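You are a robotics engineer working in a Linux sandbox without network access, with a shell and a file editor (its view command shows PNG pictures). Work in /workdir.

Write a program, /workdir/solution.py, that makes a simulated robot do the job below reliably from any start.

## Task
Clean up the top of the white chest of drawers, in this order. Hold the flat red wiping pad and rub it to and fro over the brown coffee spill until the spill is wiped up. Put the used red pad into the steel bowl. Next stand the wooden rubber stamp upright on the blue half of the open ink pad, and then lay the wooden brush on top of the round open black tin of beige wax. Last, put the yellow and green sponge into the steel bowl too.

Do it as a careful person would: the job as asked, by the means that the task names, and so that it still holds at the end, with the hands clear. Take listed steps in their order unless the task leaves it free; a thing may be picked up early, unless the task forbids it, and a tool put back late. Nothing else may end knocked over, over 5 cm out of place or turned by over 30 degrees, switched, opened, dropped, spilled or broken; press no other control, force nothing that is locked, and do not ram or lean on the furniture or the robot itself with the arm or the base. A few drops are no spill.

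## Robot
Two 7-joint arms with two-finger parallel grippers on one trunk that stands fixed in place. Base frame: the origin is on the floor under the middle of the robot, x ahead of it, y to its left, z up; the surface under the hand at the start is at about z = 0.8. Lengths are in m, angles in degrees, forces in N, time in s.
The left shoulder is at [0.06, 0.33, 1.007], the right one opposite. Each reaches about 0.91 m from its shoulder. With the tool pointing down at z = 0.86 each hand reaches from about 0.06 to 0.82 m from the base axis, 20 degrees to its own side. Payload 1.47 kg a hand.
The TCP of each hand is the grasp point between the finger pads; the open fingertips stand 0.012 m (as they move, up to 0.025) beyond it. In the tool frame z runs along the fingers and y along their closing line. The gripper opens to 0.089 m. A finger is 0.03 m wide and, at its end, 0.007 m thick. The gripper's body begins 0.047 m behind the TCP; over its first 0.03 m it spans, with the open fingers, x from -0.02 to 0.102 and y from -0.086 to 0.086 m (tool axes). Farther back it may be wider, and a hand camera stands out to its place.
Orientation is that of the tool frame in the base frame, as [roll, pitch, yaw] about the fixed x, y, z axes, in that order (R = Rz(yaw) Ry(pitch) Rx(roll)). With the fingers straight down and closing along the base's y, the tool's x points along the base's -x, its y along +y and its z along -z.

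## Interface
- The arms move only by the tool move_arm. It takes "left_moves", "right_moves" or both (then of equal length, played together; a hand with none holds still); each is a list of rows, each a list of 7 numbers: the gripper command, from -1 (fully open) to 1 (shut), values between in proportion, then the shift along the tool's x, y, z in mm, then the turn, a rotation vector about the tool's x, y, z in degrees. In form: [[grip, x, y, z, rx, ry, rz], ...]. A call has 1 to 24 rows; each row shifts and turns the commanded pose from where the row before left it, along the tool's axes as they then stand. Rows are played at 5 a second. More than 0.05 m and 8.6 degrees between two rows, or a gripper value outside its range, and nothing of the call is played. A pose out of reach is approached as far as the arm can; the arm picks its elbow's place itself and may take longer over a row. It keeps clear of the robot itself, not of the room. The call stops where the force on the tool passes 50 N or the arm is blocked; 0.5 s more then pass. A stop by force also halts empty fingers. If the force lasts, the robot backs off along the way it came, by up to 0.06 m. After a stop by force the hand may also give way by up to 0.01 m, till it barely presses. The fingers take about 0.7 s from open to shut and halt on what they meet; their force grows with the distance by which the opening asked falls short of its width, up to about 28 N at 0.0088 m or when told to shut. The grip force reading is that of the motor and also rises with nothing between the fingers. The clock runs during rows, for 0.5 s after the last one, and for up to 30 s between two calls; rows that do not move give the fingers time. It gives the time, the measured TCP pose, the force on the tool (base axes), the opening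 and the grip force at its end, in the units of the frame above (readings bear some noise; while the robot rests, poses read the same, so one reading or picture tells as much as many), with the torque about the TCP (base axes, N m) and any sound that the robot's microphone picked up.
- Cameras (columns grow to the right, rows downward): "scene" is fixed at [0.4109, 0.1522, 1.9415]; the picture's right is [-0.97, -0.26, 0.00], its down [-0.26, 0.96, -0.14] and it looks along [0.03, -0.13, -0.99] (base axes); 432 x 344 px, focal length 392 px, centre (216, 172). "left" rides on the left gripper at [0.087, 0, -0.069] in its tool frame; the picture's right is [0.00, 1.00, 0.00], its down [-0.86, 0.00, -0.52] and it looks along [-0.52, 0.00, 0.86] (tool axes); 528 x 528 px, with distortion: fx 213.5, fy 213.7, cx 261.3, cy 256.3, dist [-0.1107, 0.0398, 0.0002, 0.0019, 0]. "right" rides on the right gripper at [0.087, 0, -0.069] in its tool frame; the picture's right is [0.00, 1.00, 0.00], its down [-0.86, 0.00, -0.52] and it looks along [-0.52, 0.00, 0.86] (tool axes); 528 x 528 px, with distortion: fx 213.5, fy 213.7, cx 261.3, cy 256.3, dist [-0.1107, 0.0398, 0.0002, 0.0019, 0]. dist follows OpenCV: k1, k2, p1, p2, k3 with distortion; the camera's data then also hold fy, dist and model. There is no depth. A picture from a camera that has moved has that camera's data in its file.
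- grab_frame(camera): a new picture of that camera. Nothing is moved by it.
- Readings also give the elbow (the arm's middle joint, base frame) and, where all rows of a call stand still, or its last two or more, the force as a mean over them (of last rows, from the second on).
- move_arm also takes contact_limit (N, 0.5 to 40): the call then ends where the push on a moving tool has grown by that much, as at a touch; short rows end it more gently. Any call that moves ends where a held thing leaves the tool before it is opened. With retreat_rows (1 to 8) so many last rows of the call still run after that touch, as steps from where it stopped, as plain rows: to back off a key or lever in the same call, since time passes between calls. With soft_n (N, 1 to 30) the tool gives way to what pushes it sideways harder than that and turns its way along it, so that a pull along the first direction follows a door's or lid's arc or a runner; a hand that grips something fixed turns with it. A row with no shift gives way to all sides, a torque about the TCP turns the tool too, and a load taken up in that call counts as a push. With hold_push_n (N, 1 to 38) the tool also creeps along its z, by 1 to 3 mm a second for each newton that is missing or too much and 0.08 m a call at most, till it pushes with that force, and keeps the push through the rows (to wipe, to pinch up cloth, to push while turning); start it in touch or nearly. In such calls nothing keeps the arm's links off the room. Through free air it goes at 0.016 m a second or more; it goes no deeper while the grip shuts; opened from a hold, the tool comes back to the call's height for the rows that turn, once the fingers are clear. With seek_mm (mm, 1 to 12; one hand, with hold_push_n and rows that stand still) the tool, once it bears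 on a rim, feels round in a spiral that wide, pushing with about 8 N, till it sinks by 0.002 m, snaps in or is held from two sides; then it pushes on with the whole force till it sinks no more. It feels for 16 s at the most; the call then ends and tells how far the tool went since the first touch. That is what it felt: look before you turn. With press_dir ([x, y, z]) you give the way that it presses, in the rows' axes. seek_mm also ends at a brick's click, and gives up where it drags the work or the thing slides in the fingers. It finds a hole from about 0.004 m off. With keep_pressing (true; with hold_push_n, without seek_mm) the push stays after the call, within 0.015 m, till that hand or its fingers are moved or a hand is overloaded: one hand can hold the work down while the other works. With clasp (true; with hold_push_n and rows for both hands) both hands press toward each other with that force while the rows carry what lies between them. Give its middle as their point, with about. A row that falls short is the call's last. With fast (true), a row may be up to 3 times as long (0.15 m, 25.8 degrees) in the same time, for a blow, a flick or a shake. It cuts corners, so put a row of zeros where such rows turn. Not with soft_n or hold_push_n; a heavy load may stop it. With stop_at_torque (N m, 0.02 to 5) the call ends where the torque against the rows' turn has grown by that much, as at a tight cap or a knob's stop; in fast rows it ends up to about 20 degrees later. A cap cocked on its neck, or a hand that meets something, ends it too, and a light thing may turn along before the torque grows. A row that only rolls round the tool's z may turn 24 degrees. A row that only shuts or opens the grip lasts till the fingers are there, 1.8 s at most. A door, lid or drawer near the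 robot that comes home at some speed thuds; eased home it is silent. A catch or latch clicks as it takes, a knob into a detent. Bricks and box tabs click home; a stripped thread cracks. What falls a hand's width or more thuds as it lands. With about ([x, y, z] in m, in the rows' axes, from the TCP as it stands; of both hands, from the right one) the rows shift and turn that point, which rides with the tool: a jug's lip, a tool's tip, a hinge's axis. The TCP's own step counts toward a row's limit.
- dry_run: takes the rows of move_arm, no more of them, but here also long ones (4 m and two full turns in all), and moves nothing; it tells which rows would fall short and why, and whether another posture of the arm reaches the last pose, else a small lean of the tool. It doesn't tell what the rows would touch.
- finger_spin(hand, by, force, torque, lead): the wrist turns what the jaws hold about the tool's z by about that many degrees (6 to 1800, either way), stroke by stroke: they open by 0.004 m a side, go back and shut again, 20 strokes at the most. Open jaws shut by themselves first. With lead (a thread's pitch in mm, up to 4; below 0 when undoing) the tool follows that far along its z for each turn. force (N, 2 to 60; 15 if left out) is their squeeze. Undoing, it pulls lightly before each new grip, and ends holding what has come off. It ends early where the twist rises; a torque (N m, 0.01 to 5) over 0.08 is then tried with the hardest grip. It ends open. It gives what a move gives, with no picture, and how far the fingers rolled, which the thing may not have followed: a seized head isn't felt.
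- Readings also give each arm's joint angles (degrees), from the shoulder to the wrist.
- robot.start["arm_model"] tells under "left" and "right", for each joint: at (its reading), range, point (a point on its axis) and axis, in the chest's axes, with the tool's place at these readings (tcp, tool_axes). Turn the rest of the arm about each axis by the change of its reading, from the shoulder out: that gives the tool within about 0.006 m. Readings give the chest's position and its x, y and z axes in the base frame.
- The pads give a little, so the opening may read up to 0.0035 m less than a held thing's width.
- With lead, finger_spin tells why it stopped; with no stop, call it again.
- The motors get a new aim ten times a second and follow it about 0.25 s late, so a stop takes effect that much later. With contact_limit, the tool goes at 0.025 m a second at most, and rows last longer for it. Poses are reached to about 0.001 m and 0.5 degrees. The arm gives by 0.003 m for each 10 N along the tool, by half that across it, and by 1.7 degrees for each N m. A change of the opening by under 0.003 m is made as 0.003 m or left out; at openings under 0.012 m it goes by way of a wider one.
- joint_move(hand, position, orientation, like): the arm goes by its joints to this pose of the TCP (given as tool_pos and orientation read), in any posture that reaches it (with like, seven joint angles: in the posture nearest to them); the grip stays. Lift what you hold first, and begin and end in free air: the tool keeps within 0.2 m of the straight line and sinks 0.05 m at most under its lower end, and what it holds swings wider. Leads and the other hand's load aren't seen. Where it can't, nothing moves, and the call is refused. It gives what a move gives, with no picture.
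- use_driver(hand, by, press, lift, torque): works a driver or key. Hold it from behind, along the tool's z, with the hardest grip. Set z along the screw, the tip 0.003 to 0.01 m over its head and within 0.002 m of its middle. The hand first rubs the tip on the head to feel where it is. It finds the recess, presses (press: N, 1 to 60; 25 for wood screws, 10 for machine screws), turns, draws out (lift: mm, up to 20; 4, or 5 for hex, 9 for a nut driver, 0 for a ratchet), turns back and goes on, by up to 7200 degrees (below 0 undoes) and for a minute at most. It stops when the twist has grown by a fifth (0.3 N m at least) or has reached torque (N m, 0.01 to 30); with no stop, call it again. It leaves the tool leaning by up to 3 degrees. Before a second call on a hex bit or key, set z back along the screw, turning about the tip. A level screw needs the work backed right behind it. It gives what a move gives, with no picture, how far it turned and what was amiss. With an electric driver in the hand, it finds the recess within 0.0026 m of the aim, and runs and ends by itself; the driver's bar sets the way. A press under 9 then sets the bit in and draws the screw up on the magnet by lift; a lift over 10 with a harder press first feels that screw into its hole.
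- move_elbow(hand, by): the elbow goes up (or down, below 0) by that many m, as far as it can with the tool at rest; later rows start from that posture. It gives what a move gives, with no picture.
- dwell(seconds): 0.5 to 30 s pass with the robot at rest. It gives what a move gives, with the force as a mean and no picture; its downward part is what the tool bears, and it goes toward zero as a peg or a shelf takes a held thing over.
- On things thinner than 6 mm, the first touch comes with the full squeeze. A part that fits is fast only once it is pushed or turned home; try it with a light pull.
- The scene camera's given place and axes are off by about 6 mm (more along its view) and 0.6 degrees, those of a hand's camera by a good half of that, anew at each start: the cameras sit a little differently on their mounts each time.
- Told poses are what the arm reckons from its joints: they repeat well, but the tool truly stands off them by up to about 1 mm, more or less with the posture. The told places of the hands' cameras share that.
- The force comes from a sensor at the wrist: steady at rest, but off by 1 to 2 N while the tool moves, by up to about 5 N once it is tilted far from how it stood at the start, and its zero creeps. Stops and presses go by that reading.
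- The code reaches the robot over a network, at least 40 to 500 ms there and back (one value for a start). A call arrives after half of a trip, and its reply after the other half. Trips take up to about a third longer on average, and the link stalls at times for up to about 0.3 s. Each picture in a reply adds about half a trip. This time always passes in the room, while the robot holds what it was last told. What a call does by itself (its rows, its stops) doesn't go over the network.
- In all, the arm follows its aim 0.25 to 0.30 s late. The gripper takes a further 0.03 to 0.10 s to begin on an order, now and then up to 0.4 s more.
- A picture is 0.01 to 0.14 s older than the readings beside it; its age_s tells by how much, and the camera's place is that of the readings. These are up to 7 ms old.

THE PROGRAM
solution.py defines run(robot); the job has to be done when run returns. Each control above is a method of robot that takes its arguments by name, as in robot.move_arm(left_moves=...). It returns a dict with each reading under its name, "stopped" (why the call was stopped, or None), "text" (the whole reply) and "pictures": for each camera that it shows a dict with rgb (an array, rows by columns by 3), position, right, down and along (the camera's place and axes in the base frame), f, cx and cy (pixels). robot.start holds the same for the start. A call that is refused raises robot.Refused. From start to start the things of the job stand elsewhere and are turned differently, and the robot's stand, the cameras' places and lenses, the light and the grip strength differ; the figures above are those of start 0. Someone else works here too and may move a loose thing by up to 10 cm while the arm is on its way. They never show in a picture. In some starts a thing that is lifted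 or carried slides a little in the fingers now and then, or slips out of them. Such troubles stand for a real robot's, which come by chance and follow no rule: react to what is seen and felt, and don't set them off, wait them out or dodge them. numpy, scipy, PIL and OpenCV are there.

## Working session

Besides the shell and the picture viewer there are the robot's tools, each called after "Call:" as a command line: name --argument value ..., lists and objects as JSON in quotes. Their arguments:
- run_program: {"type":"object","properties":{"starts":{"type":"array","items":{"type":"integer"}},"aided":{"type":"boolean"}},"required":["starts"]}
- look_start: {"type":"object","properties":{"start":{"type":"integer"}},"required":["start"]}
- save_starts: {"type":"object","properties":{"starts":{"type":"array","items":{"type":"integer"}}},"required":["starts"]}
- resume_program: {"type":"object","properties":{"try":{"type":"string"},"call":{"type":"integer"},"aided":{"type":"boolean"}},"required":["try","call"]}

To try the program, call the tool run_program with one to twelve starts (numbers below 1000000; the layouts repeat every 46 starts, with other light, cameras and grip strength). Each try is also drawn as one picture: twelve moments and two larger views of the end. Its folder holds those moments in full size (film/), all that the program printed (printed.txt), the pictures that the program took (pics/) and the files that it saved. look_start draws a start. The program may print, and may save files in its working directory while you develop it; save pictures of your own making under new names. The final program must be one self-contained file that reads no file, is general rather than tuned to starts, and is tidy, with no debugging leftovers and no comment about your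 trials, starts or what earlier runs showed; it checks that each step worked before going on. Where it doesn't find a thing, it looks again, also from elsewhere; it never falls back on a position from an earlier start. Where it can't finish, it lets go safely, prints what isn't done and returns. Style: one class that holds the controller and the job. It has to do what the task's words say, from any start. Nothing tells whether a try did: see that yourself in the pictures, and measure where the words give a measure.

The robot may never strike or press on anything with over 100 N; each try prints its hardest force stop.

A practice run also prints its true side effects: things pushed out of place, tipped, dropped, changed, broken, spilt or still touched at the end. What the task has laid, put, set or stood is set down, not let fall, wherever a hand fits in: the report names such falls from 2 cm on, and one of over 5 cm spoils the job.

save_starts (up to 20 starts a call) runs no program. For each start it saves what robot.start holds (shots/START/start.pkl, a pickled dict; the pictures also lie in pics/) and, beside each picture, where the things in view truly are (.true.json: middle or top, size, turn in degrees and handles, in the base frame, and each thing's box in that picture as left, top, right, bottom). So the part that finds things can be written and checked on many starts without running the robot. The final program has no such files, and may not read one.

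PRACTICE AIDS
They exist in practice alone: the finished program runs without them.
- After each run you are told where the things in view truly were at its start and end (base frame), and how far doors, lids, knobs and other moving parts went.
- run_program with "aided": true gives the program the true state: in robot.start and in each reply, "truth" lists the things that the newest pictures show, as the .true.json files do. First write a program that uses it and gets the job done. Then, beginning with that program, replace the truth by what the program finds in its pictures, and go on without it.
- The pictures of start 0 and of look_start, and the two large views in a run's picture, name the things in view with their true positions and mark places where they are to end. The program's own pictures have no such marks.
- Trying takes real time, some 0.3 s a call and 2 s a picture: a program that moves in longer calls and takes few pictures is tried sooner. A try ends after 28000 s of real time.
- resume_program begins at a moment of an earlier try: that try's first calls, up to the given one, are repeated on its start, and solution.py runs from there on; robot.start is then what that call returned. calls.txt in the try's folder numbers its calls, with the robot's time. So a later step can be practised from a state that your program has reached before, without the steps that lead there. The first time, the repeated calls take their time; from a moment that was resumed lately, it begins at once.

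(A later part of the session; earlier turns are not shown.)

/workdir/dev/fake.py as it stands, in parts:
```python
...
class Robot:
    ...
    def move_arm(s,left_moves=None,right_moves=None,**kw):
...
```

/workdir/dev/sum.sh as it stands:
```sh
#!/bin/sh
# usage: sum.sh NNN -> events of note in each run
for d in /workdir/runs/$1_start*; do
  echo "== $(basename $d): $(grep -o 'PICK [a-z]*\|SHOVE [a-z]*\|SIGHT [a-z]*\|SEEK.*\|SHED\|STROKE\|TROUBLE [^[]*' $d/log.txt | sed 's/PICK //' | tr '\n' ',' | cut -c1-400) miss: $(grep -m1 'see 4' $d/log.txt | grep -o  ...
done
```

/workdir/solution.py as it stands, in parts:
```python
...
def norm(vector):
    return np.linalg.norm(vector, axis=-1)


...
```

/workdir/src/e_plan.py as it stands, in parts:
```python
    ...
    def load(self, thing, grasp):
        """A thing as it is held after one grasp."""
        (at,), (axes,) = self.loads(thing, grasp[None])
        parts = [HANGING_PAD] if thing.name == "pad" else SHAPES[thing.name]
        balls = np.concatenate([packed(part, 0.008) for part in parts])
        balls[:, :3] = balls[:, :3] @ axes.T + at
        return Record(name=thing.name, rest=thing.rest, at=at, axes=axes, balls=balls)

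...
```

Call:
run_program --starts '[22,41,138,101,106,119,126,135]' --aided true

```text
start 22: the program ran to its end; ended at 345 s after 213 calls; force stops 0; side effects: stamp tipped; picture: runs/043_start22/film.png
truly, at the start (base frame, m): scouring pad middle [0.345, -0.242, 0.805], turned -86.0 degrees; steel bowl middle [0.586, -0.376, 0.848], turned -107.0 degrees; rubber stamp middle [0.314, 0.034, 0.839], turned 22.0 degrees; ink pad middle [0.501, 0.114, 0.807], turned -56.0 degrees; pale wax brush middle [0.73, -0.097, 0.818], turned -97.0 degrees; open tin of shoe wax middle [0.712, 0.089, 0.809], turned -113.0 degrees; sponge middle [0.47, 0.23, 0.816]; proofer spray trigger middle [0.38, -0.401, 0.98], turned to -0.0 degrees (shut 0.0, open 20.0); proofer spray middle [0.38, -0.432, 0.912], turned -90.0 degrees; job card middle [0.38, 0.25, 0.801], turned -85.0 degrees
truly, at the end (base frame, m): scouring pad middle [0.582, -0.366, 0.838]; steel bowl middle [0.586, -0.376, 0.848], turned -107.0 degrees; rubber stamp middle [0.462, 0.097, 0.822], turned 118.0 degrees; ink pad middle [0.501, 0.114, 0.807], turned -56.0 degrees; pale wax brush middle [0.711, 0.079, 0.836], turned -91.0 degrees; open tin of shoe wax middle [0.712, 0.089, 0.809], turned -113.0 degrees; sponge middle [0.591, -0.39, 0.848], turned -31.0 degrees; proofer spray middle [0.38, -0.432, 0.912], turned -90.0 degrees; measuring jug middle [0.585, 0.39, 0.872], turned 0.0 degrees; job card middle [0.38, 0.25, 0.801], turned -85.0 degrees; navy shoelace middle [0.423, 0.427, 0.802]; dial middle [0.66, 0.25, 0.848], turned to 0.0 degrees (shut 0.0, open 355.0); ink pad lid middle [0.562, 0.155, 0.802], turned to 180.0 degrees (shut 0.0, open 180.0); cream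 cleaner middle [0.626, -0.186, 1.513], turned -91.0 degrees; kitchen timer middle [0.66, 0.25, 0.817], turned -90.0 degrees
truly, parts that move: proofer spray trigger turns from 0 (shut) to 20 (open) degrees: -0 at the start, -0 to -0 on the way, -0 at the end; dial turns from 0 (shut) to 355 (open) degrees: 0 at the start, 0 to 0 on the way, 0 at the end; ink pad lid turns from 0 (shut) to 180 (open) degrees: 180 at the start, 180 to 180 on the way, 180 at the end; top right supply chest drawer slides from 0 (shut) to 393 (open) mm: 0 at the start, 0 to 0 on the way, 0 at the end; second right supply chest drawer slides from 0 (shut) to 393 (open) mm: 0 at the start, 0 to 0 on the way, 0 at the end; top left supply chest drawer slides from 0 (shut) to 393 (open) mm: 0 at the start, 0 to 0 on the way, 0 at the end; second left supply chest drawer slides from 0 (shut) to 393 (open) mm: 0 at the start, 0 to 0 on the way, 0 at the end; hot tap turns from 0 (shut) to 85 (open) degrees: 0 at the start, 0 to 0 on the way, 0 at the end
Trouble: the stamp slipped out of the fingers
Trouble: the stamp slipped out of the fingers
Trouble: the stamp has moved
Trouble: the stamp has moved
Trouble: the stamp is no longer to be had with the left hand
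Trouble: the stamp is no longer to be had with the left hand
Trouble: the stamp is no longer to be had with the right hand
Not done: the stamp isn't at the ink pad

start 41: the program ran to its end; ended at 177 s after 108 calls; force stops 0; side effects: none; picture: runs/043_start41/film.png
truly, at the start (base frame, m): scouring pad middle [0.346, -0.139, 0.805], turned 1.0 degrees; steel bowl middle [0.635, -0.229, 0.848], turned -147.0 degrees; rubber stamp middle [0.355, 0.052, 0.839], turned 173.0 degrees; ink pad middle [0.582, 0.141, 0.807], turned -96.0 degrees; pale wax brush middle [0.605, -0.011, 0.818], turned 127.0 degrees; open tin of shoe wax middle [0.751, 0.085, 0.809], turned 94.0 degrees; sponge middle [0.419, 0.177, 0.816]; proofer spray trigger middle [0.38, -0.351, 0.98], turned to -0.0 degrees (shut 0.0, open 20.0); proofer spray middle [0.38, -0.382, 0.912], turned -90.0 degrees; job card middle [0.38, 0.3, 0.801], turned -85.0 degrees
truly, at the end (base frame, m): scouring pad middle [0.637, -0.244, 0.837]; steel bowl middle [0.635, -0.229, 0.848], turned -147.0 degrees; rubber stamp middle [0.58, 0.136, 0.853], turned -96.0 degrees; ink pad middle [0.582, 0.141, 0.807], turned -96.0 degrees; pale wax brush middle [0.738, 0.088, 0.836], turned 160.0 degrees; open tin of shoe wax middle [0.751, 0.085, 0.809], turned 94.0 degrees; sponge middle [0.632, -0.221, 0.846], turned 143.0 degrees; proofer spray trigger middle [0.38, -0.351, 0.98], turned to -0.0 degrees (shut 0.0, open 20.0); proofer spray middle [0.38, -0.382, 0.912], turned -90.0 degrees; measuring jug middle [0.585, 0.44, 0.872], turned 0.0 degrees; job card middle [0.38, 0.3, 0.801], turned -85.0 degrees; navy shoelace middle [0.423, 0.477, 0.802]; dial middle [0.66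, 0.3, 0.848], turned to 0.0 degrees (shut 0.0, open 355.0); kitchen timer middle [0.66, 0.3, 0.817], turned -90.0 degrees
truly, parts that move: proofer spray trigger turns from 0 (shut) to 20 (open) degrees: -0 at the start, -0 to -0 on the way, -0 at the end; dial turns from 0 (shut) to 355 (open) degrees: 0 at the start, 0 to 0 on the way, 0 at the end; top right supply chest drawer slides from 0 (shut) to 393 (open) mm: 0 at the start, 0 to 0 on the way, 0 at the end; ink pad lid turns from 0 (shut) to 180 (open) degrees: 180 at the start, 180 to 180 on the way, 180 at the end; second right supply chest drawer slides from 0 (shut) to 393 (open) mm: 0 at the start, 0 to 0 on the way, 0 at the end; top left supply chest drawer slides from 0 (shut) to 393 (open) mm: 0 at the start, 0 to 0 on the way, 0 at the end; second left supply chest drawer slides from 0 (shut) to 393 (open) mm: 0 at the start, 0 to 0 on the way, 0 at the end
All done.

start 138: the program ran to its end; ended at 226 s after 125 calls; force stops 0; side effects: spilled 22 ml or g; something was spilt; picture: runs/043_start138/film.png
truly, at the start (base frame, m): scouring pad middle [0.431, -0.134, 0.805], turned 123.0 degrees; steel bowl middle [0.693, -0.281, 0.848], turned 95.0 degrees; rubber stamp middle [0.434, 0.168, 0.839], turned 62.0 degrees; ink pad middle [0.603, 0.147, 0.807], turned -173.0 degrees; pale wax brush middle [0.613, -0.071, 0.818], turned 113.0 degrees; open tin of shoe wax middle [0.789, 0.064, 0.809], turned 11.0 degrees; sponge middle [0.604, 0.326, 0.816]; proofer spray trigger middle [0.43, -0.301, 0.98], turned to -0.0 degrees (shut 0.0, open 20.0); proofer spray middle [0.43, -0.332, 0.912], turned -90.0 degrees; job card middle [0.43, 0.35, 0.801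], turned -85.0 degrees; ink pad lid middle [0.611, 0.074, 0.802], turned to 180.0 degrees (shut 0.0, open 180.0)
truly, at the end (base frame, m): steel bowl middle [0.686, -0.272, 0.848], turned 93.0 degrees; rubber stamp middle [0.607, 0.149, 0.853], turned 8.0 degrees; ink pad middle [0.603, 0.147, 0.807], turned -173.0 degrees; pale wax brush middle [0.784, 0.068, 0.836], turned 30.0 degrees; open tin of shoe wax middle [0.789, 0.064, 0.809], turned 11.0 degrees; sponge middle [0.695, -0.276, 0.833], turned -43.0 degrees; proofer spray trigger middle [0.43, -0.301, 0.98], turned to -0.0 degrees (shut 0.0, open 20.0); proofer spray middle [0.43, -0.332, 0.912], turned -90.0 degrees; job card middle [0.43, 0.35, 0.801], turned -85.0 degrees; measuring jug middle [0.635, 0.49, 0.872], turned 0.0 degrees; navy shoelace middle [0.472, 0.527, 0.802]; dial middle [0.71, 0.35, 0.848], turned to 0.0 degrees (shut 0.0, open 355.0)
truly, parts that move: proofer spray trigger turns from 0 (shut) to 20 (open) degrees: -0 at the start, -0 to -0 on the way, -0 at the end; ink pad lid turns from 0 (shut) to 180 (open) degrees: 180 at the start, 180 to 180 on the way, 180 at the end; dial turns from 0 (shut) to 355 (open) degrees: 0 at the start, 0 to 0 on the way, 0 at the end; top right supply chest drawer slides from 0 (shut) to 393 (open) mm: 0 at the start, 0 to 0 on the way, 0 at the end; second right supply chest drawer slides from 0 (shut) to 393 (open) mm: 0 at the start, 0 to 0 on the way, 0 at the end; hot tap turns from 0 (shut) to 85 (open) degrees: 0 at the start, 0 to 0 on the way, 0 at the end; tap spout turns from 0 (shut) to 60 (open) degrees: 0 at the start, 0 to 0 on the way, 0 at the end
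All done.

start 101: the program ran to its end; ended at 650 s after 348 calls; force stops 0; side effects: sponge was dropped, not set down; sponge was let fall 17 cm into its place; picture: runs/043_start101/film.png
truly, at the start (base frame, m): scouring pad middle [0.326, -0.217, 0.805], turned -48.0 degrees; steel bowl middle [0.589, -0.326, 0.848], turned -26.0 degrees; rubber stamp middle [0.418, 0.096, 0.839], turned 77.0 degrees; ink pad middle [0.524, 0.114, 0.807], turned -147.0 degrees; pale wax brush middle [0.529, -0.069, 0.818], turned -155.0 degrees; open tin of shoe wax middle [0.661, 0.019, 0.809], turned 64.0 degrees; sponge middle [0.489, 0.278, 0.816]; job card middle [0.33, 0.3, 0.801], turned -85.0 degrees; proofer spray middle [0.478, -0.397, 0.849], turned -147.0 degrees; ink pad lid middle [0.564, 0.053, 0.802], turned to 180.0 degrees (shut 0.0, open 180.0); dial middle [0.61, 0.3, 0.848], turned to 0.0 degrees (shut 0.0, open 355.0); kitchen timer middle [0.61, 0.3, 0.817], turned -90.0 degrees; measuring jug middle [0.535, 0.44, 0.872], turned 0.0 degrees; proofer spray trigger middle [0.542, -0.434, 0.86], turned to -0.0 degrees (shut 0.0, open 20.0); cream cleaner middle [0.576, -0.136, 1.513], turned -91.0 degrees
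truly, at the end (base frame, m): scouring pad middle [0.583, -0.32, 0.844]; steel bowl middle [0.589, -0.326, 0.848], turned -26.0 degrees; rubber stamp middle [0.526, 0.108, 0.853], turned 34.0 degrees; ink pad middle [0.524, 0.114, 0.807], turned -147.0 degrees; pale wax brush middle [0.659, 0.022, 0.836], turned -150.0 degrees; open tin of shoe wax middle [0.661, 0.019, 0.809], turned 64.0 degrees; sponge middle [0.426, -0.461, 0.847], turned -90.0 degrees; proofer spray middle [0.478, -0.397, 0.849], turned -147.0 degrees; measuring jug middle [0.535, 0.44, 0.872], turned 0.0 degrees; proofer spray trigger middle [0.542, -0.434, 0.86], turned to -0.0 degrees (shut 0.0, open 20.0); job card middle [0.33, 0.3, 0.801], turned -85.0 degrees; dial middle [0.61, 0.3, 0.848], turned to 0.0 degrees (shut 0.0, open 355.0); navy shoelace middle [0.373, 0.477, 0.802]; kitchen timer middle [0.61, 0.3, 0.817], turned -90.0 degrees; cream cleaner middle [0.576, -0.136, 1.513], turned -91.0 degrees
truly, parts that move: ink pad lid turns from 0 (shut) to 180 (open) degrees: 180 at the start, 180 to 180 on the way, 180 at the end; dial turns from 0 (shut) to 355 (open) degrees: 0 at the start, 0 to 0 on the way, 0 at the end; proofer spray trigger turns from 0 (shut) to 20 (open) degrees: -0 at the start, -0 to -0 on the way, -0 at the end; hot tap turns from 0 (shut) to 85 (open) degrees: 0 at the start, 0 to 0 on the way, 0 at the end; tap spout turns from 0 (shut) to 60 (open) degrees: 0 at the start, 0 to 0 on the way, 0 at the end; top left supply chest drawer slides from 0 (shut) to 393 (open) mm: 0 at the start, 0 to 0 on the way, 0 at the end
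Trouble: some of the spill is left
Trouble: can't find the sponge
Trouble: can't find the sponge
Trouble: can't find the sponge
Trouble: can't find the sponge
Trouble: can't find the sponge
Trouble: can't find the sponge
Trouble: can't find the sponge
Not done: the sponge isn't at the bowl

start 106: the program ran to its end; ended at 171 s after 108 calls; force stops 0; side effects: sponge was let fall 2 cm into its place; picture: runs/043_start106/film.png
truly, at the start (base frame, m): scouring pad middle [0.419, -0.133, 0.805], turned -64.0 degrees; steel bowl middle [0.672, -0.25, 0.848], turned -168.0 degrees; rubber stamp middle [0.316, 0.079, 0.839], turned 125.0 degrees; ink pad middle [0.682, 0.26, 0.807], turned -178.0 degrees; pale wax brush middle [0.494, 0.206, 0.818], turned 105.0 degrees; open tin of shoe wax middle [0.722, 0.051, 0.809], turned -30.0 degrees; sponge middle [0.536, 0.367, 0.816]; proofer spray trigger middle [0.38, -0.301, 0.98], turned to -0.0 degrees (shut 0.0, open 20.0); proofer spray middle [0.38, -0.332, 0.912], turned -90.0 degrees; job card middle [0.38, 0.35, 0.801], turned -85.0 degrees; cream cleaner middle [0.626, -0.086, 1.513], turned -91.0 degrees
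truly, at the end (base frame, m): scouring pad middle [0.683, -0.259, 0.837]; steel bowl middle [0.672, -0.25, 0.848], turned -168.0 degrees; rubber stamp middle [0.678, 0.26, 0.853], turned -177.0 degrees; ink pad middle [0.682, 0.26, 0.807], turned -178.0 degrees; pale wax brush middle [0.718, 0.053, 0.836], turned 50.0 degrees; open tin of shoe wax middle [0.722, 0.051, 0.809], turned -30.0 degrees; sponge middle [0.672, -0.253, 0.853], turned 136.0 degrees; proofer spray trigger middle [0.38, -0.301, 0.98], turned to -0.0 degrees (shut 0.0, open 20.0); proofer spray middle [0.38, -0.332, 0.912], turned -90.0 degrees; job card middle [0.38, 0.35, 0.801], turned -85.0 degrees; measuring jug middle [0.585, 0.49, 0.872], turned 0.0 degrees; dial middle [0.66, 0.35, 0.848], turned to 0.0 degrees (shut 0.0, open 355.0); navy shoelace middle [0.423, 0.527, 0.802]; washing-up liquid middle [0.629, -0.4, 1.522], turned -90.0 degrees; kitchen timer middle [0.66, 0.35, 0.817], turned -90.0 degrees
truly, parts that move: proofer spray trigger turns from 0 (shut) to 20 (open) degrees: -0 at the start, -0 to -0 on the way, -0 at the end; dial turns from 0 (shut) to 355 (open) degrees: 0 at the start, 0 to 0 on the way, 0 at the end; top right supply chest drawer slides from 0 (shut) to 393 (open) mm: 0 at the start, 0 to 0 on the way, 0 at the end; ink pad lid turns from 0 (shut) to 180 (open) degrees: 180 at the start, 180 to 180 on the way, 180 at the end; hot tap turns from 0 (shut) to 85 (open) degrees: 0 at the start, 0 to 0 on the way, 0 at the end; top left supply chest drawer slides from 0 (shut) to 393 (open) mm: 0 at the start, 0 to 0 on the way, 0 at the end
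All done.

start 119: the program ran to its end; ended at 175 s after 111 calls; force stops 0; side effects: none; picture: runs/043_start119/film.png
truly, at the start (base frame, m): scouring pad middle [0.364, -0.215, 0.805], turned -15.0 degrees; steel bowl middle [0.624, -0.343, 0.848], turned -60.0 degrees; rubber stamp middle [0.357, -0.019, 0.839], turned -115.0 degrees; ink pad middle [0.639, 0.072, 0.807], turned 33.0 degrees; pale wax brush middle [0.576, -0.081, 0.818], turned -45.0 degrees; open tin of shoe wax middle [0.757, -0.098, 0.809], turned -11.0 degrees; sponge middle [0.489, 0.252, 0.816]; proofer spray trigger middle [0.38, -0.401, 0.98], turned to -0.0 degrees (shut 0.0, open 20.0); proofer spray middle [0.38, -0.432, 0.912], turned -90.0 degrees; job card middle [0.38, 0.25, 0.801], turned -85.0 degrees; ink pad lid middle [0.6, 0.133, 0.802], turned to 180.0 degrees (shut 0.0, open 180.0); dial middle [0.66, 0.25, 0.848], turned to 0.0 degrees (shut 0.0, open 355.0); measuring jug middle [0.585, 0.39, 0.872], turned 0.0 degrees; kitchen timer middle [0.66, 0.25, 0.817], turned -90.0 degrees
truly, at the end (base frame, m): scouring pad middle [0.624, -0.358, 0.838]; steel bowl middle [0.624, -0.343, 0.848], turned -60.0 degrees; rubber stamp middle [0.634, 0.075, 0.853], turned -145.0 degrees; ink pad middle [0.639, 0.072, 0.807], turned 33.0 degrees; pale wax brush middle [0.752, -0.102, 0.836], turned -21.0 degrees; open tin of shoe wax middle [0.757, -0.098, 0.809], turned -11.0 degrees; sponge middle [0.621, -0.339, 0.85], turned -134.0 degrees; proofer spray trigger middle [0.38, -0.401, 0.98], turned to -0.0 degrees (shut 0.0, open 20.0); proofer spray middle [0.38, -0.432, 0.912], turned -90.0 degrees; measuring jug middle [0.585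, 0.39, 0.872], turned 0.0 degrees; job card middle [0.38, 0.25, 0.801], turned -85.0 degrees; navy shoelace middle [0.423, 0.427, 0.802]; dial middle [0.66, 0.25, 0.848], turned to 0.0 degrees (shut 0.0, open 355.0); cream cleaner middle [0.626, -0.186, 1.513], turned -91.0 degrees; kitchen timer middle [0.66, 0.25, 0.817], turned -90.0 degrees
truly, parts that move: proofer spray trigger turns from 0 (shut) to 20 (open) degrees: -0 at the start, -0 to -0 on the way, -0 at the end; ink pad lid turns from 0 (shut) to 180 (open) degrees: 180 at the start, 180 to 180 on the way, 180 at the end; dial turns from 0 (shut) to 355 (open) degrees: 0 at the start, 0 to 0 on the way, 0 at the end; top right supply chest drawer slides from 0 (shut) to 393 (open) mm: 0 at the start, 0 to 0 on the way, 0 at the end
All done.

start 126: the program ran to its end; ended at 172 s after 109 calls; force stops 0; side effects: none; picture: runs/043_start126/film.png
truly, at the start (base frame, m): scouring pad middle [0.351, -0.225, 0.805], turned 140.0 degrees; steel bowl middle [0.632, -0.32, 0.848], turned -54.0 degrees; rubber stamp middle [0.323, 0.086, 0.839], turned 5.0 degrees; ink pad middle [0.6, 0.167, 0.807], turned 91.0 degrees; pale wax brush middle [0.72, -0.072, 0.818], turned -104.0 degrees; open tin of shoe wax middle [0.724, 0.058, 0.809], turned 126.0 degrees; sponge middle [0.462, 0.26, 0.816]; proofer spray trigger middle [0.38, -0.351, 0.98], turned to -0.0 degrees (shut 0.0, open 20.0); job card middle [0.38, 0.3, 0.801], turned -85.0 degrees; ink pad lid middle [0.527, 0.165, 0.802], turned to 180.0 degrees (shut 0.0, open 180.0); proofer spray middle [0.38, -0.382, 0.912], turned -90.0 degrees; cream cleaner middle [0.626, -0.136, 1.513], turned -91.0 degrees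; dial middle [0.66, 0.3, 0.848], turned to 0.0 degrees (shut 0.0, open 355.0); measuring jug middle [0.585, 0.44, 0.872], turned 0.0 degrees
truly, at the end (base frame, m): scouring pad middle [0.631, -0.323, 0.843]; steel bowl middle [0.632, -0.32, 0.848], turned -54.0 degrees; rubber stamp middle [0.601, 0.168, 0.853], turned 90.0 degrees; ink pad middle [0.6, 0.167, 0.807], turned 91.0 degrees; pale wax brush middle [0.726, 0.059, 0.836], turned -151.0 degrees; open tin of shoe wax middle [0.724, 0.058, 0.809], turned 126.0 degrees; sponge middle [0.631, -0.313, 0.871], turned 63.0 degrees; proofer spray middle [0.38, -0.382, 0.912], turned -90.0 degrees; measuring jug middle [0.585, 0.44, 0.872], turned 0.0 degrees; job card middle [0.38, 0.3, 0.801], turned -85.0 degrees; navy shoelace middle [0.422, 0.477, 0.802]; dial middle [0.66, 0.3, 0.848], turned to 0.0 degrees (shut 0.0, open 355.0); ink pad lid middle [0.527, 0.165, 0.802], turned to 180.0 degrees (shut 0.0, open 180.0); kitchen timer middle [0.66, 0.3, 0.817], turned -90.0 degrees
truly, parts that move: proofer spray trigger turns from 0 (shut) to 20 (open) degrees: -0 at the start, -0 to -0 on the way, -0 at the end; ink pad lid turns from 0 (shut) to 180 (open) degrees: 180 at the start, 180 to 180 on the way, 180 at the end; dial turns from 0 (shut) to 355 (open) degrees: 0 at the start, 0 to 0 on the way, 0 at the end; top right supply chest drawer slides from 0 (shut) to 393 (open) mm: 0 at the start, 0 to 0 on the way, 0 at the end; hot tap turns from 0 (shut) to 85 (open) degrees: 0 at the start, 0 to 0 on the way, 0 at the end
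All done.

start 135: the program ran to its end; ended at 205 s after 124 calls; force stops 0; side effects: none; picture: runs/043_start135/film.png
truly, at the start (base frame, m): scouring pad middle [0.426, -0.103, 0.805], turned -56.0 degrees; steel bowl middle [0.733, -0.258, 0.848], turned 116.0 degrees; rubber stamp middle [0.654, 0.272, 0.839], turned -9.0 degrees; ink pad middle [0.481, 0.164, 0.807], turned -6.0 degrees; pale wax brush middle [0.628, -0.027, 0.818], turned -61.0 degrees; open tin of shoe wax middle [0.778, 0.05, 0.809], turned -177.0 degrees; sponge middle [0.625, 0.169, 0.816]; proofer spray trigger middle [0.43, -0.301, 0.98], turned to -0.0 degrees (shut 0.0, open 20.0); proofer spray middle [0.43, -0.332, 0.912], turned -90.0 degrees; ink pad lid middle [0.488, 0.237, 0.802], turned to 180.0 degrees (shut 0.0, open 180.0); job card middle [0.43, 0.35, 0.801], turned -85.0 degrees
truly, at the end (base frame, m): scouring pad middle [0.751, -0.264, 0.839]; steel bowl middle [0.733, -0.258, 0.848], turned 116.0 degrees; rubber stamp middle [0.486, 0.164, 0.853], turned -4.0 degrees; ink pad middle [0.481, 0.164, 0.807], turned -6.0 degrees; pale wax brush middle [0.783, 0.054, 0.836], turned -150.0 degrees; open tin of shoe wax middle [0.778, 0.05, 0.809], turned -177.0 degrees; sponge middle [0.716, -0.258, 0.843], turned 172.0 degrees; proofer spray trigger middle [0.43, -0.301, 0.98], turned to -0.0 degrees (shut 0.0, open 20.0); proofer spray middle [0.43, -0.332, 0.912], turned -90.0 degrees; job card middle [0.43, 0.35, 0.801], turned -85.0 degrees; ink pad lid middle [0.488, 0.237, 0.802], turned to 180.0 degrees (shut 0.0, open 180.0); measuring jug middle [0.635, 0.49, 0.872], turned 0.0 degrees; navy shoelace middle [0.473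, 0.527, 0.802]; dial middle [0.71, 0.35, 0.848], turned to 0.0 degrees (shut 0.0, open 355.0)
truly, parts that move: proofer spray trigger turns from 0 (shut) to 20 (open) degrees: -0 at the start, -0 to -0 on the way, -0 at the end; ink pad lid turns from 0 (shut) to 180 (open) degrees: 180 at the start, 180 to 180 on the way, 180 at the end; dial turns from 0 (shut) to 355 (open) degrees: 0 at the start, 0 to 0 on the way, 0 at the end; hot tap turns from 0 (shut) to 85 (open) degrees: 0 at the start, 0 to 0 on the way, 0 at the end; tap spout turns from 0 (shut) to 60 (open) degrees: 0 at the start, 0 to 0 on the way, 0 at the end
Trouble: the pad has moved
All done.
```

```bash
cd /workdir && dev/sum.sh 043; python3 - <<'E'
import pickle,glob
for r in ['043_start138','043_start101','043_start41','043_start135','043_start119']:
    sh=pickle.load(open(f'runs/{r}/shots.pkl','rb'))
    print(r); last=None
    for s in sh:
        tr=s[5]
        cur={k[:8]:[round(x,3) for x in tr[k]['centre']] for k in ('steel bowl','sponge','scouring pad') if k in tr}
        if cur!=last and cur.get('scouring',[0,0,0])[2]>0.81 and cur['scouring'][1]<-0.2 and cur['scouring'][0]>0.55: print(' ',s[0],cur)
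        last=cur
E
for r in 138 101; do grep -A6 "LOWER sponge" runs/043_start$r/log.txt | cut -c1-200; done
```

```text
== 043_start101: pad,STROKE,STROKE,STROKE,STROKE,STROKE,STROKE,STROKE,STROKE,TROUBLE some of the spill is left ,SHED,stamp,pad,STROKE,SHED,stamp,brush,sponge,SEEK {'sponge'},TROUBLE can't find the sponge ,SEEK {'sponge'},TROUBLE can't find the sponge ,SEEK {'sponge'},TROUBLE can't find the sponge ,SEEK {'sponge'},TROUBLE can't find the sponge ,SEEK {'sponge'},TROUBLE can't find the sponge ,SEEK {'sponge'},TROUBLE  miss:  padz  0.846
== 043_start106: pad,STROKE,SHED,stamp,brush,sponge, miss:  padz  0.842
== 043_start119: pad,STROKE,SHED,stamp,brush,sponge, miss:  padz  0.845
== 043_start126: pad,STROKE,SHED,stamp,brush,sponge, miss:  padz  0.841
== 043_start135: pad,TROUBLE the pad has moved ,pad,STROKE,SHED,stamp,brush,sponge, miss:  padz  0.853
== 043_start138: pad,STROKE,STROKE,SHED,stamp,brush,sponge, miss:  padz  0.837
== 043_start22: pad,STROKE,SHED,stamp,TROUBLE the stamp slipped out of the fingers ,stamp,TROUBLE the stamp slipped out of the fingers ,stamp,TROUBLE the stamp has moved ,stamp,stamp,TROUBLE the stamp has moved ,stamp,TROUBLE the stamp is no longer to be had with the left hand ,stamp,TROUBLE the stamp is no longer to be had with the left hand ,stamp,TROUBLE the stamp is no longer to be had with the right hand ,br miss:  padz  0.846
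== 043_start41: pad,STROKE,SHED,stamp,brush,sponge, miss:  padz  0.845
043_start138
  42 {'steel bo': [0.693, -0.281, 0.848], 'sponge': [0.604, 0.326, 0.816], 'scouring': [0.722, -0.348, 0.972]}
  43 {'steel bo': [0.693, -0.281, 0.848], 'sponge': [0.604, 0.326, 0.816], 'scouring': [0.722, -0.346, 0.971]}
  57 {'steel bo': [0.691, -0.278, 0.848], 'sponge': [0.604, 0.326, 0.816], 'scouring': [0.69, -0.281, 0.838]}
  58 {'steel bo': [0.691, -0.278, 0.848], 'sponge': [0.604, 0.326, 0.816], 'scouring': [0.69, -0.281, 0.837]}
  76 {'steel bo': [0.691, -0.278, 0.848], 'sponge': [0.604, 0.326, 0.816], 'scouring': [0.69, -0.281, 0.838]}
  78 {'steel bo': [0.691, -0.278, 0.848], 'sponge': [0.604, 0.326, 0.816], 'scouring': [0.69, -0.281, 0.837]}
  79 {'steel bo': [0.691, -0.278, 0.848], 'sponge': [0.604, 0.326, 0.816], 'scouring': [0.69, -0.281, 0.838]}
  86 {'steel bo': [0.691, -0.278, 0.848], 'sponge': [0.604, 0.326, 0.816], 'scouring': [0.69, -0.281, 0.837]}
  87 {'steel bo': [0.691, -0.278, 0.848], 'sponge': [0.604, 0.326, 0.816], 'scouring': [0.69, -0.281, 0.838]}
  93 {'steel bo': [0.691, -0.278, 0.848], 'sponge': [0.604, 0.326, 0.816], 'scouring': [0.69, -0.281, 0.837]}
  100 {'steel bo': [0.691, -0.278, 0.848], 'sponge': [0.604, 0.326, 0.816], 'scouring': [0.69, -0.281, 0.838]}
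  103 {'steel bo': [0.691, -0.278, 0.848], 'sponge': [0.604, 0.326, 0.816], 'scouring': [0.69, -0.281, 0.837]}
  104 {'steel bo': [0.691, -0.278, 0.848], 'sponge': [0.604, 0.326, 0.816], 'scouring': [0.69, -0.28, 0.838]}
  106 {'steel bo': [0.691, -0.278, 0.848], 'sponge': [0.604, 0.326, 0.816], 'scouring': [0.69, -0.281, 0.837]}
  110 {'steel bo': [0.691, -0.278, 0.848], 'sponge': [0.604, 0.326, 0.816], 'scouring': [0.69, -0.281, 0.838]}
  111 {'steel bo': [0.691, -0.278, 0.848], 'sponge': [0.604, 0.326, 0.816], 'scouring': [0.69, -0.281, 0.837]}
  117 {'steel bo': [0.691, -0.278, 0.848], 'sponge': [0.676, -0.258, 0.932], 'scouring': [0.69, -0.281, 0.838]}
  118 {'steel bo': [0.691, -0.278, 0.848], 'sponge': [0.676, -0.258, 0.932], 'scouring': [0.69, -0.281, 0.837]}
  124 {'steel bo': [0.686, -0.272, 0.848], 'sponge': [0.695, -0.276, 0.833], 'scouring': [0.689, -0.276, 0.815]}
043_start101
  161 {'steel bo': [0.589, -0.326, 0.848], 'sponge': [0.489, 0.278, 0.816], 'scouring': [0.634, -0.381, 0.977]}
  176 {'steel bo': [0.589, -0.326, 0.848], 'sponge': [0.489, 0.278, 0.816], 'scouring': [0.583, -0.32, 0.846]}
  233 {'steel bo': [0.589, -0.326, 0.848], 'sponge': [0.582, -0.334, 0.929], 'scouring': [0.583, -0.32, 0.846]}
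  241 {'steel bo': [0.589, -0.326, 0.848], 'sponge': [0.426, -0.461, 0.847], 'scouring': [0.583, -0.32, 0.844]}
043_start41
  43 {'steel bo': [0.635, -0.229, 0.848], 'sponge': [0.419, 0.177, 0.816], 'scouring': [0.636, -0.239, 0.845]}
  99 {'steel bo': [0.635, -0.229, 0.848], 'sponge': [0.633, -0.226, 0.934], 'scouring': [0.636, -0.239, 0.845]}
  107 {'steel bo': [0.635, -0.229, 0.848], 'sponge': [0.632, -0.221, 0.846], 'scouring': [0.637, -0.244, 0.837]}
043_start135
  41 {'steel bo': [0.733, -0.258, 0.848], 'sponge': [0.625, 0.169, 0.816], 'scouring': [0.788, -0.314, 0.984]}
  42 {'steel bo': [0.733, -0.258, 0.848], 'sponge': [0.625, 0.169, 0.816], 'scouring': [0.789, -0.314, 0.985]}
  56 {'steel bo': [0.733, -0.258, 0.848], 'sponge': [0.625, 0.169, 0.816], 'scouring': [0.759, -0.262, 0.853]}
  116 {'steel bo': [0.733, -0.258, 0.848], 'sponge': [0.718, -0.264, 0.932], 'scouring': [0.759, -0.262, 0.853]}
  123 {'steel bo': [0.733, -0.258, 0.848], 'sponge': [0.716, -0.258, 0.843], 'scouring': [0.751, -0.264, 0.839]}
043_start119
  28 {'steel bo': [0.624, -0.343, 0.848], 'sponge': [0.489, 0.252, 0.816], 'scouring': [0.618, -0.276, 0.975]}
  29 {'steel bo': [0.624, -0.343, 0.848], 'sponge': [0.489, 0.252, 0.816], 'scouring': [0.617, -0.276, 0.975]}
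  43 {'steel bo': [0.624, -0.343, 0.848], 'sponge': [0.489, 0.252, 0.816], 'scouring': [0.624, -0.354, 0.845]}
  103 {'steel bo': [0.624, -0.343, 0.848], 'sponge': [0.61, -0.355, 0.927], 'scouring': [0.624, -0.354, 0.845]}
  110 {'steel bo': [0.624, -0.343, 0.848], 'sponge': [0.621, -0.339, 0.85], 'scouring': [0.624, -0.358, 0.838]}
[119 213s] LOWER sponge [  0.683  -0.265   0.882 -45.     43.      0.   ]
[120 216s]    . left 8 {'contact_limit': 2.5} [ 0.683 -0.264  0.883] F [-0.1 -0.1 -0.4] gap 0.0363 7.8 
[121 217s]    . left 1 {} [ 0.683 -0.264  0.883] F [-0.1 -0.3 -0.4] gap 0.0803 0.1 
[122 219s] SURVEY
[125 224s]   see 2 sta = e4 a0 | bru = e5 a-0 | ink = e4 a-1 | tin - cpu0.1
[125 224s]   done: ['pad', 'stamp', 'brush', 'sponge'] pad z 0.815
[125 224s] END
[235 450s] LOWER sponge [ 0.593 -0.328  0.885 30.    13.    -0.   ]
[236 452s]    . right 8 {'contact_limit': 2.5} [ 0.594 -0.327  0.885] F [0.2 0.3 0.5] gap 0.036 9.0 
[237 454s]    . right 1 {} [ 0.594 -0.328  0.885] F [0.2 0.4 0.5] gap 0.0805 0.1 
[238 456s] SURVEY
[240 460s]    . joint_move right 
[242 460s]   see 2 sta = e5 a0 | bru = e6 a0 | spo - | ink = e6 a0 | tin = e0 cpu0.3
[242 460s]   done: ['pad', 'stamp', 'brush'] pad z 0.844
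```

```bash
cd /workdir && diff <(sed -n '1,/^def run/p' runs/033_start81/solution.py) <(sed -n '1,/^def run/p' runs/038_start22/solution.py) | head -90; python3 - <<'E'
import pickle,glob,os,numpy as np,collections
out=collections.defaultdict(list)
for d in sorted(glob.glob('/workdir/runs/0*_start*')):
    try: S=pickle.load(open(d+'/shots.pkl','rb'))
    except Exception: continue
    if not S or not S[-1][5] or 'steel bowl' not in S[0][5]: continue
    b=[np.array(s[5]['steel bowl']['centre']) for s in S]
    T=S[-1][5]
    if 'sponge' not in T or 'scouring pad' not in T: continue
    r,st=os.path.basename(d).split('_start')
    out[r].append(f"{st}:{1000*np.linalg.norm(b[-1]-b[0]):.0f}/{1000*(T['scouring pad']['centre'][2]-.8):.0f}/{1000*(T['sponge']['centre'][2]-.8):.0f}")
print('start: bowl shift mm / pad z / sponge z')
for r in out: print(r,' '.join(out[r]))
E
```

```text
229d228
< UNROLL = 0.04  # how far the TCP moves away from the flap as the fold is opened
230a230,233
> # To let it go, step by step: the finger gap, and the TCP's way from the flap and up. The fold
> # unrolls as the outer finger opens, and the pad springs flat as the inner one draws back.
> UNROLL = 0.046
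> SHEDDING = np.r_[np.linspace(0, [OPEN, 0.038, 0.006], 7)[1:], [[0.07, 0.042, 0.012], [0.055, UNROLL, 0.018]]]
238a242,245
> def middle_of(thing):
>     return np.concatenate(placed(thing)).mean(0)
> 
> 
1079c1086
<             yaw, centre = thing.yaw + turn, np.concatenate(placed(thing)).mean(0)
---
>             yaw, centre = thing.yaw + turn, middle_of(thing)
1319,1324c1326
<         if name == "pad":
<             self.pinch(hand, grasp)
<         elif self.feel(hand, grasp) and self.pose(hand)[2] > grasp[2] + 0.005:
<             raise RuntimeError(f"a finger met something beside the {name}")
<         else:
<             self.set_gap(hand, GRIPS[name].shut)
---
>         self.grip(hand, name, grasp)
1332,1338c1334,1353
<     def pinch(self, hand, grasp):
<         """Gather an end of the pad into a fold between the fingers, pressing on the top."""
<         if not self.feel(hand, lifted(grasp, -0.016), 3, 0.014) or self.pose(hand)[2] > grasp[2] + 0.01:
<             raise RuntimeError("the fingers didn't come down on the pad")
<         self.play(hand, np.zeros((2, 6)), hold_push_n=4)
<         self.gaps[hand] = 0.0
<         self.play(hand, np.zeros((3, 6)), hold_push_n=4)
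---
>     def grip(self, hand, name, grasp):
>         """Come down by feel, see that the thing is still there, and shut the fingers.
> 
>         The pad's end is gathered into a fold, with the fingers pressing on the top.
>         """
>         if name == "pad":
>             if not self.feel(hand, lifted(grasp, -0.016), 3, 0.014) or self.pose(hand)[2] > grasp[2] + 0.01:
>                 raise RuntimeError("the fingers didn't come down on the pad")
>         elif self.feel(hand, grasp) and self.pose(hand)[2] > grasp[2] + 0.005:
>             raise RuntimeError(f"a finger met something beside the {name}")
>         seen = self.find(name, self.look(*SIDES))
>         if seen and norm(middle_of(seen) - middle_of(self.things[name])) > 0.02:
>             self.aim = None
>             raise RuntimeError(f"the {name} has moved")
>         if name == "pad":
>             self.play(hand, np.zeros((2, 6)), hold_push_n=4)
>             self.gaps[hand] = GRIPS[name].shut
>             self.play(hand, np.zeros((3, 6)), hold_push_n=4)
>         else:
>             self.set_gap(hand, GRIPS[name].shut)
1387c1402
<         """Open away from the flap, so that the pad's fold unrolls, and feel that it has stayed behind."""
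---
>         """Let the pad's fold unroll, and feel that the pad has stayed behind."""
1390,1393c1405,1408
<             for part in np.linspace(0, 1, 7)[1:]:
<                 self.gaps[hand] = part * OPEN
<                 self.feel(hand, shifted(pose, part * (0.006 * UP - (UNROLL - 0.002) * flap)), 3)
<             self.move(hand, lifted(shifted(self.pose(hand), -0.004 * flap), 0.06), step=0.01)
---
>             for gap, away, rise in SHEDDING:
>                 self.gaps[hand] = gap
>                 self.feel(hand, shifted(pose, rise * UP - away * flap), 3)
>             self.move(hand, lifted(self.pose(hand), 0.052), step=0.01)
start: bowl shift mm / pad z / sponge z
013 0:0/20/35 1:0/26/34
014 10:0/48/322 2:0/30/38 3:0/23/36 4:0/25/37 5:0/21/37 8:0/28/38
018 10:0/35/33 3:1/23/37 9:21/21/36
020 12:2/23/36 17:1/24/40 18:2/28/38 31:1/47/38
023 17:0/23/41 23:3/25/42 25:1/25/39 33:0/47/16 42:1/20/37 45:0/23/37
025 17:1/22/38 23:10/27/36 31:0/27/40 33:0/26/38 6:4/29/47 8:3/28/37
026 11:0/25/38 13:4/27/42 14:7/20/38 15:0/25/37 16:7/25/36 19:0/32/40 6:3/20/37 7:3/22/37
027 19:0/32/38
028 20:1/22/37 21:0/26/37 22:0/32/39 24:3/21/38 26:9/26/47 27:9/22/37 28:1/21/37 29:4/31/51
029 30:6/21/37 32:12/16/29 34:0/25/38 35:0/178/16 36:2/22/37 37:0/23/37 38:0/22/37 39:4/22/39
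032 35:0/23/39
033 40:0/25/40 41:0/22/36 43:4/32/36 44:0/25/38 50:13/26/37 51:0/23/39 56:8/24/37 58:2/21/40 81:0/25/42 92:0/21/37 93:0/24/38 94:1/36/29
038 111:1/25/38 117:0/26/43 13:6/26/46 22:99/23/38 41:0/23/39 92:67/24/37
043 101:0/44/47 106:0/37/53 119:0/38/50 126:0/43/71 135:0/39/43 138:11/15/33 22:0/38/48 41:0/37/46
```

```bash
cd /workdir && sed -n '/PICK stamp/,$p' runs/043_start22/log.txt | grep -v "SURVEY\|done:\|joint_move" | cut -c1-190 | sed 's/| bru.*| ink/| ink/' | head -60
```

```text
[47 81s] PICK stamp right [ 0.317  0.028  0.858 90.     0.     0.   ] -> [ 0.496  0.108  0.872  7.     0.    -0.   ]
[52 90s]   see 2 bow = e13! | sta q0.93 e1 a0 | ink = e8 a-1 | tin = e4 cpu0.3
[54 95s]    . right 9 {'contact_limit': 2.5} [0.315 0.033 0.857] F [-0.1  0.1  0.2] gap 0.064 0.2 
[56 95s]   LASTLOOK stamp d8 q0.77 shown1.00 up1.0
[57 97s]    . right 1 {} [0.315 0.033 0.858] F [-0.1  0.2  0.2] gap 0.0307 26.6 
[59 101s]    . right 16 {} [0.416 0.056 0.906] F [-0.1  0.2  0.1] gap 0.0 22.6 l; the commanded pose is now the measured one
[59 101s] TROUBLE the stamp slipped out of the fingers ['advance', 'bring', 'carry', 'put', 'travel', 'take_route', 'move', 'play']
[60 102s]    . right 1 {} [0.416 0.056 0.906] F [0.  0.3 0. ] gap 0.056 0.0 
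[65 108s]   see 2 bow = e13! cpu0.1
[65 108s]   see 2 sta q0.87 rest1 e37! a-1 | ink = e8 a-1 | tin = e4 cpu0.1
[65 108s] PICK stamp left [   0.361    0.013    0.832 -144.     -25.      -0.   ] -> [ 0.482  0.099  0.872 33.    65.     0.   ]
[69 116s]   see 2 bow = e13! | sta q0.91 rest1 e39! a-1 | ink = e8 a-1 | tin = e4 cpu0.3
[71 121s]    . left 10 {'contact_limit': 2.5} [0.362 0.016 0.833] F [0.4 0.6 0.5] gap 0.064 0.0 
[73 121s]   LASTLOOK stamp None
[74 123s]    . left 1 {} [0.362 0.016 0.833] F [0.4 0.6 0.8] gap 0.0312 27.6 
[76 125s]    . left 24 {} [0.361 0.016 0.868] F [0.  0.4 0.3] gap 0.0 21.3 l; the commanded pose is now the measured one
[76 125s] TROUBLE the stamp slipped out of the fingers ['advance', 'bring', 'carry', 'put', 'travel', 'take_route', 'move', 'play']
[77 126s]    . left 1 {} [0.361 0.016 0.868] F [0.2 0.6 0.6] gap 0.056 0.0 
[82 135s]   see 2 bow = e13! cpu0.2
[82 135s]   see 2 sta q0.84 rest1 e36! a-0 | ink = e8 a-1 | tin = e4 cpu0.2
[82 135s] PICK stamp left [   0.356    0.015    0.832 -129.25   -25.      -0.   ] -> [ 0.482  0.099  0.872 33.    65.     0.   ]
[86 143s]   see 2 bow = e13! | sta q0.93 rest1 e39! a-2 | ink = e8 a-1 | tin = e4 cpu0.4
[88 148s]    . left 10 {'contact_limit': 2.5} [0.356 0.018 0.833] F [0.5 0.7 1. ] gap 0.064 0.1 
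[90 148s]   LASTLOOK stamp d41 q0.71 shown0.82 up0.9
[90 148s] TROUBLE the stamp has moved ['advance', 'bring', 'carry', 'pick', 'pick', 'grip', 'grip']
[91 150s]    . left 1 {} [0.356 0.018 0.833] F [0.5 0.7 1. ] gap 0.064 0.0 
[96 159s]   see 2 bow = e13! cpu0.1
[96 159s]   see 2 sta q0.86 rest1 e35! a-1 | ink = e8 a-1 | tin = e4 cpu0.2
[96 159s] PICK stamp left [   0.378    0.09     0.832 -130.     -25.      -0.   ] -> [ 0.482  0.099  0.872 33.    65.     0.   ]
[100 167s]   see 2 bow = e13! | sta q0.92 rest1 e35! a-2 | ink = e8 a-1 | tin = e4 cpu0.3
[102 171s]    . left 10 {'contact_limit': 2.5} [0.377 0.091 0.832] F [0.2 0.6 0.6] gap 0.064 0.1 
[104 171s]   LASTLOOK stamp None
[105 173s]    . left 1 {} [0.377 0.091 0.833] F [0.5 0.5 0.8] gap 0.0312 27.6 
[110 183s]   see 2 bow = e13! | ink = e8 a-1 | tin q0.79 e12! cpu0.2
[111 184s]    . left 1 {} [0.464 0.087 0.907] F [0.  1.  1.1] gap 0.0307 27.9 
[111 184s] LOWER stamp [ 0.482  0.099  0.872 33.    65.     0.   ]
[112 188s]    . left 10 {'contact_limit': 2.5} [0.482 0.099 0.872] F [0.3 1.  1. ] gap 0.0307 27.8  the row's line, as far along as the tool got
[113 188s]    . left 1 {} [0.482 0.099 0.872] F [0.4 0.9 1.5] gap 0.0563 0.1 
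[116 191s]   see 2 bow = e13! | sta q0.67 e6 a-83 | ink = e8 a-1 | tin q0.79 e11! cpu0.4
[119 195s]   see 2 bow = e13! cpu0.1
[119 195s]   see 2 sta = e6 a-83 | ink = e8 a-1 | tin q0.72 e12! cpu0.2
[119 195s] PICK stamp left [  0.456   0.098   0.858 285.      0.      0.   ] -> [ 0.496  0.108  0.872 13.25   0.    -0.   ]
[122 201s]   see 2 bow = e13! | sta q0.60 rest1 e41! a8 | ink = e8 a-1 | tin = e12! cpu0.3
[125 206s]   see 2 bow = e13! | sta q0.67 rest1 e44! a2 | ink = e8 a-1 | tin q0.71 e11! cpu0.3
[127 210s]    . left 10 {'contact_limit': 2.5} [0.452 0.087 0.832] F [0.  0.6 1. ] gap 0.0643 0.1 
[129 210s]   LASTLOOK stamp d154 q0.47 shown1.00 up-0.7
[129 210s] TROUBLE the stamp has moved ['advance', 'bring', 'carry', 'pick', 'pick', 'grip', 'grip']
[130 212s]    . left 1 {} [0.452 0.087 0.833] F [0.  0.6 1.1] gap 0.0643 0.1 
[135 221s]   see 2 bow = e13! cpu0.1
[135 221s]   see 2 sta q0.51 rest1 e38! a-2 | ink = e8 a-1 | tin q0.72 e12! cpu0.2
[135 221s] PICK stamp left [ 0.447  0.082  0.832 26.25  38.     0.   ] -> [  0.509   0.117   0.872  33.    -52.     -0.   ]
[140 228s]   see 2 bow = e13! | sta q0.66 rest3 e36! a88 | ink = e8 a-1 | tin q0.77 e18! cpu0.4
[140 228s] TROUBLE the stamp is no longer to be had with the left hand ['advance', 'bring', 'carry', 'pick', 'pick']
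[143 232s]   see 2 bow = e13! cpu0.1
[143 232s]   see 2 sta q0.48 rest1 e43! a-12 | ink = e8 a-1 | tin q0.71 e13! cpu0.2
[146 235s]   see 2 bow = e13! | sta q0.67 e9! a-77 | ink = e8 a-1 | tin q0.85 e14! cpu0.3
[147 238s] PICK stamp left [  0.454   0.093   0.858 285.      0.      0.   ] -> [ 0.496  0.108  0.872  7.25   0.    -0.   ]
[149 245s]    . left 1 {} [0.455 0.092 1.   ] F [0.3 0.8 0.1] gap 0.0643 0.0 
[153 249s]   see 2 bow = e13! | sta q0.61 rest3 e37! a88 | ink = e8 a-1 | tin = e14! cpu0.3
[153 249s] TROUBLE the stamp is no longer to be had with the left hand ['advance', 'bring', 'carry', 'pick', 'pick']
```

```bash
cd /workdir && cat > solution.py <<'E'
import numpy as np
def run(robot):
    def tr(tag,m=None):
        r=robot.grab_frame(camera='right')
        t={x['name'][:8]:(np.round(x['centre'],3).tolist(),x.get('tilt'),x.get('yaw')) for q in (r,) for x in (q['truth']['things'] if isinstance(q['truth'],dict) else q['truth']) if x['name'] in('steel bowl','sponge','scouring pad')}
        print(tag,t, m and (m['right_tool_pos'],m['right_ft_force'],m['right_finger_gap'],m['right_grasp_force']))
    tr('start',robot.start)
    g=1-2*0.08/0.0887
    for i in range(4):
        m=robot.move_arm(right_moves=[[g,0,0,-15,0,0,0]]*(1+i//2)); tr('up%d'%i,m)
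E
sed -n '/PICK pad/,/PICK stamp/p' runs/043_start101/log.txt | grep "STROKE\|residue\|TROUBLE\|PICK\|top" | cut -c1-170; grep "^\[. .*top" runs/043_start101/log.txt;  sed -n '/LOWER pad/,/SURVEY/p' runs/043_start138/log.txt | cut -c1-130; grep "STROKE\|residue" runs/043_start138/log.txt | cut -c1-150
```

```text
[6 7s] PICK pad right [ 0.296 -0.184  0.825 42.5    0.    -3.5  ] -> [ 0.586 -0.337  0.858 -0.     0.    -0.   ]
[16 30s] STROKE [  0.46    0.001   0.83  -90.      0.     -0.   ] [0.405 0.001] covers 651 of 651
[25 50s]   residue 61 known 0.99
[25 50s] STROKE [   0.46    -0.014    0.83  -105.       0.      -0.   ] [0.402 0.002] covers 61 of 61
[34 70s]   residue 29 known 1.0
[34 70s] STROKE [  0.457   0.007   0.83  -90.      0.     -0.   ] [0.422 0.007] covers 29 of 29
[43 88s]   residue 51 known 0.96
[43 88s] STROKE [  0.457   0.003   0.83  -90.      0.     -0.   ] [0.412 0.003] covers 51 of 51
[52 107s]   residue 48 known 0.99
[52 107s] STROKE [   0.46    -0.013    0.83  -105.       0.      -0.   ] [0.402 0.003] covers 48 of 48
[61 127s]   residue 23 known 1.0
[61 127s] STROKE [  0.457   0.007   0.83  -90.      0.     -0.   ] [0.427 0.007] covers 23 of 23
[70 145s]   residue 49 known 0.99
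[70 145s] STROKE [  0.457   0.003   0.83  -90.      0.     -0.   ] [0.412 0.003] covers 49 of 49
[83 169s]   residue 45 known 1.0
[83 169s] STROKE [   0.46    -0.013    0.83  -105.       0.      -0.   ] [0.403 0.003] covers 45 of 45
[92 189s]   residue 30 known 1.0
[92 189s] TROUBLE some of the spill is left ['advance', 'use_pad', 'wipe']
[111 223s] PICK stamp right [ 0.418  0.098  0.858 45.     0.     0.   ] -> [ 0.364  0.152  0.858 63.75   0.    -0.   ]
[135 263s] PICK pad right [  0.352  -0.16    0.825 -27.      0.     -3.5  ] -> [ 0.586 -0.337  0.858 -0.     0.    -0.   ]
[147 286s] STROKE [ 0.363  0.052  0.83  45.     0.    -0.   ] [0.392 0.023] covers 30 of 30
[159 309s]   residue 0 known 1.0
[177 343s] PICK stamp left [0.39  0.157 0.858 0.    0.    0.   ] -> [  0.526   0.109   0.872 -60.      0.     -0.   ]
[4 7s] top 0.239 -0.451 spill (np.int64(2604), array([0.412, 0.002]))
[44 86s] LOWER pad [ 0.692 -0.278  0.858 30.     0.    -0.   ]
[45 92s]    . right 24 {'contact_limit': 4} [ 0.693 -0.278  0.856] F [0.3 0.6 0.4] gap 0.0055 20.7 
[45 92s] SHED
[46 93s]    . right 2 {'contact_limit': 3} [ 0.69  -0.273  0.858] F [0.1 0.3 0.2] gap 0.0152 1.0 
[47 94s]    . right 2 {'contact_limit': 3} [ 0.687 -0.268  0.858] F [ 0.   0.3 -0.2] gap 0.0296 0.3 
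[48 96s]    . right 2 {'contact_limit': 3} [ 0.683 -0.262  0.86 ] F [0.4 0.1 0.3] gap 0.0445 0.4 
[49 97s]    . right 2 {'contact_limit': 3} [ 0.68  -0.257  0.86 ] F [ 0.1 -0.1  0.1] gap 0.0597 0.0 
[50 98s]    . right 2 {'contact_limit': 3} [ 0.677 -0.251  0.862] F [ 0.  -0.1  0.2] gap 0.0737 0.1 
[51 99s]    . right 2 {'contact_limit': 3} [ 0.677 -0.252  0.862] F [ 0.5 -0.2  0.6] gap 0.0885 0.0  the row's line, as far along 
[52 101s]    . right 3 {'contact_limit': 3} [ 0.672 -0.243  0.868] F [ 1.3 -1.5  0.7] gap 0.0706 0.1 
[53 102s]    . right 2 {'contact_limit': 3} [ 0.67  -0.237  0.874] F [-0.3 -0.1  0.1] gap 0.0558 0.2 
[55 105s]    . right 1 {} [ 0.67  -0.238  0.926] F [-0.2 -0.1  0.2] gap 0.0 22.9 
[55 105s] SURVEY
[16 30s] STROKE [ 0.487  0.1    0.83  -0.     0.    -0.   ] [0.487 0.035] covers 571 of 600
[28 54s]   residue 21 known 1.0
[28 54s] STROKE [ 0.472  0.07   0.83  30.     0.    -0.   ] [0.494 0.032] covers 4 of 21
[40 76s]   residue 0 known 1.0
```

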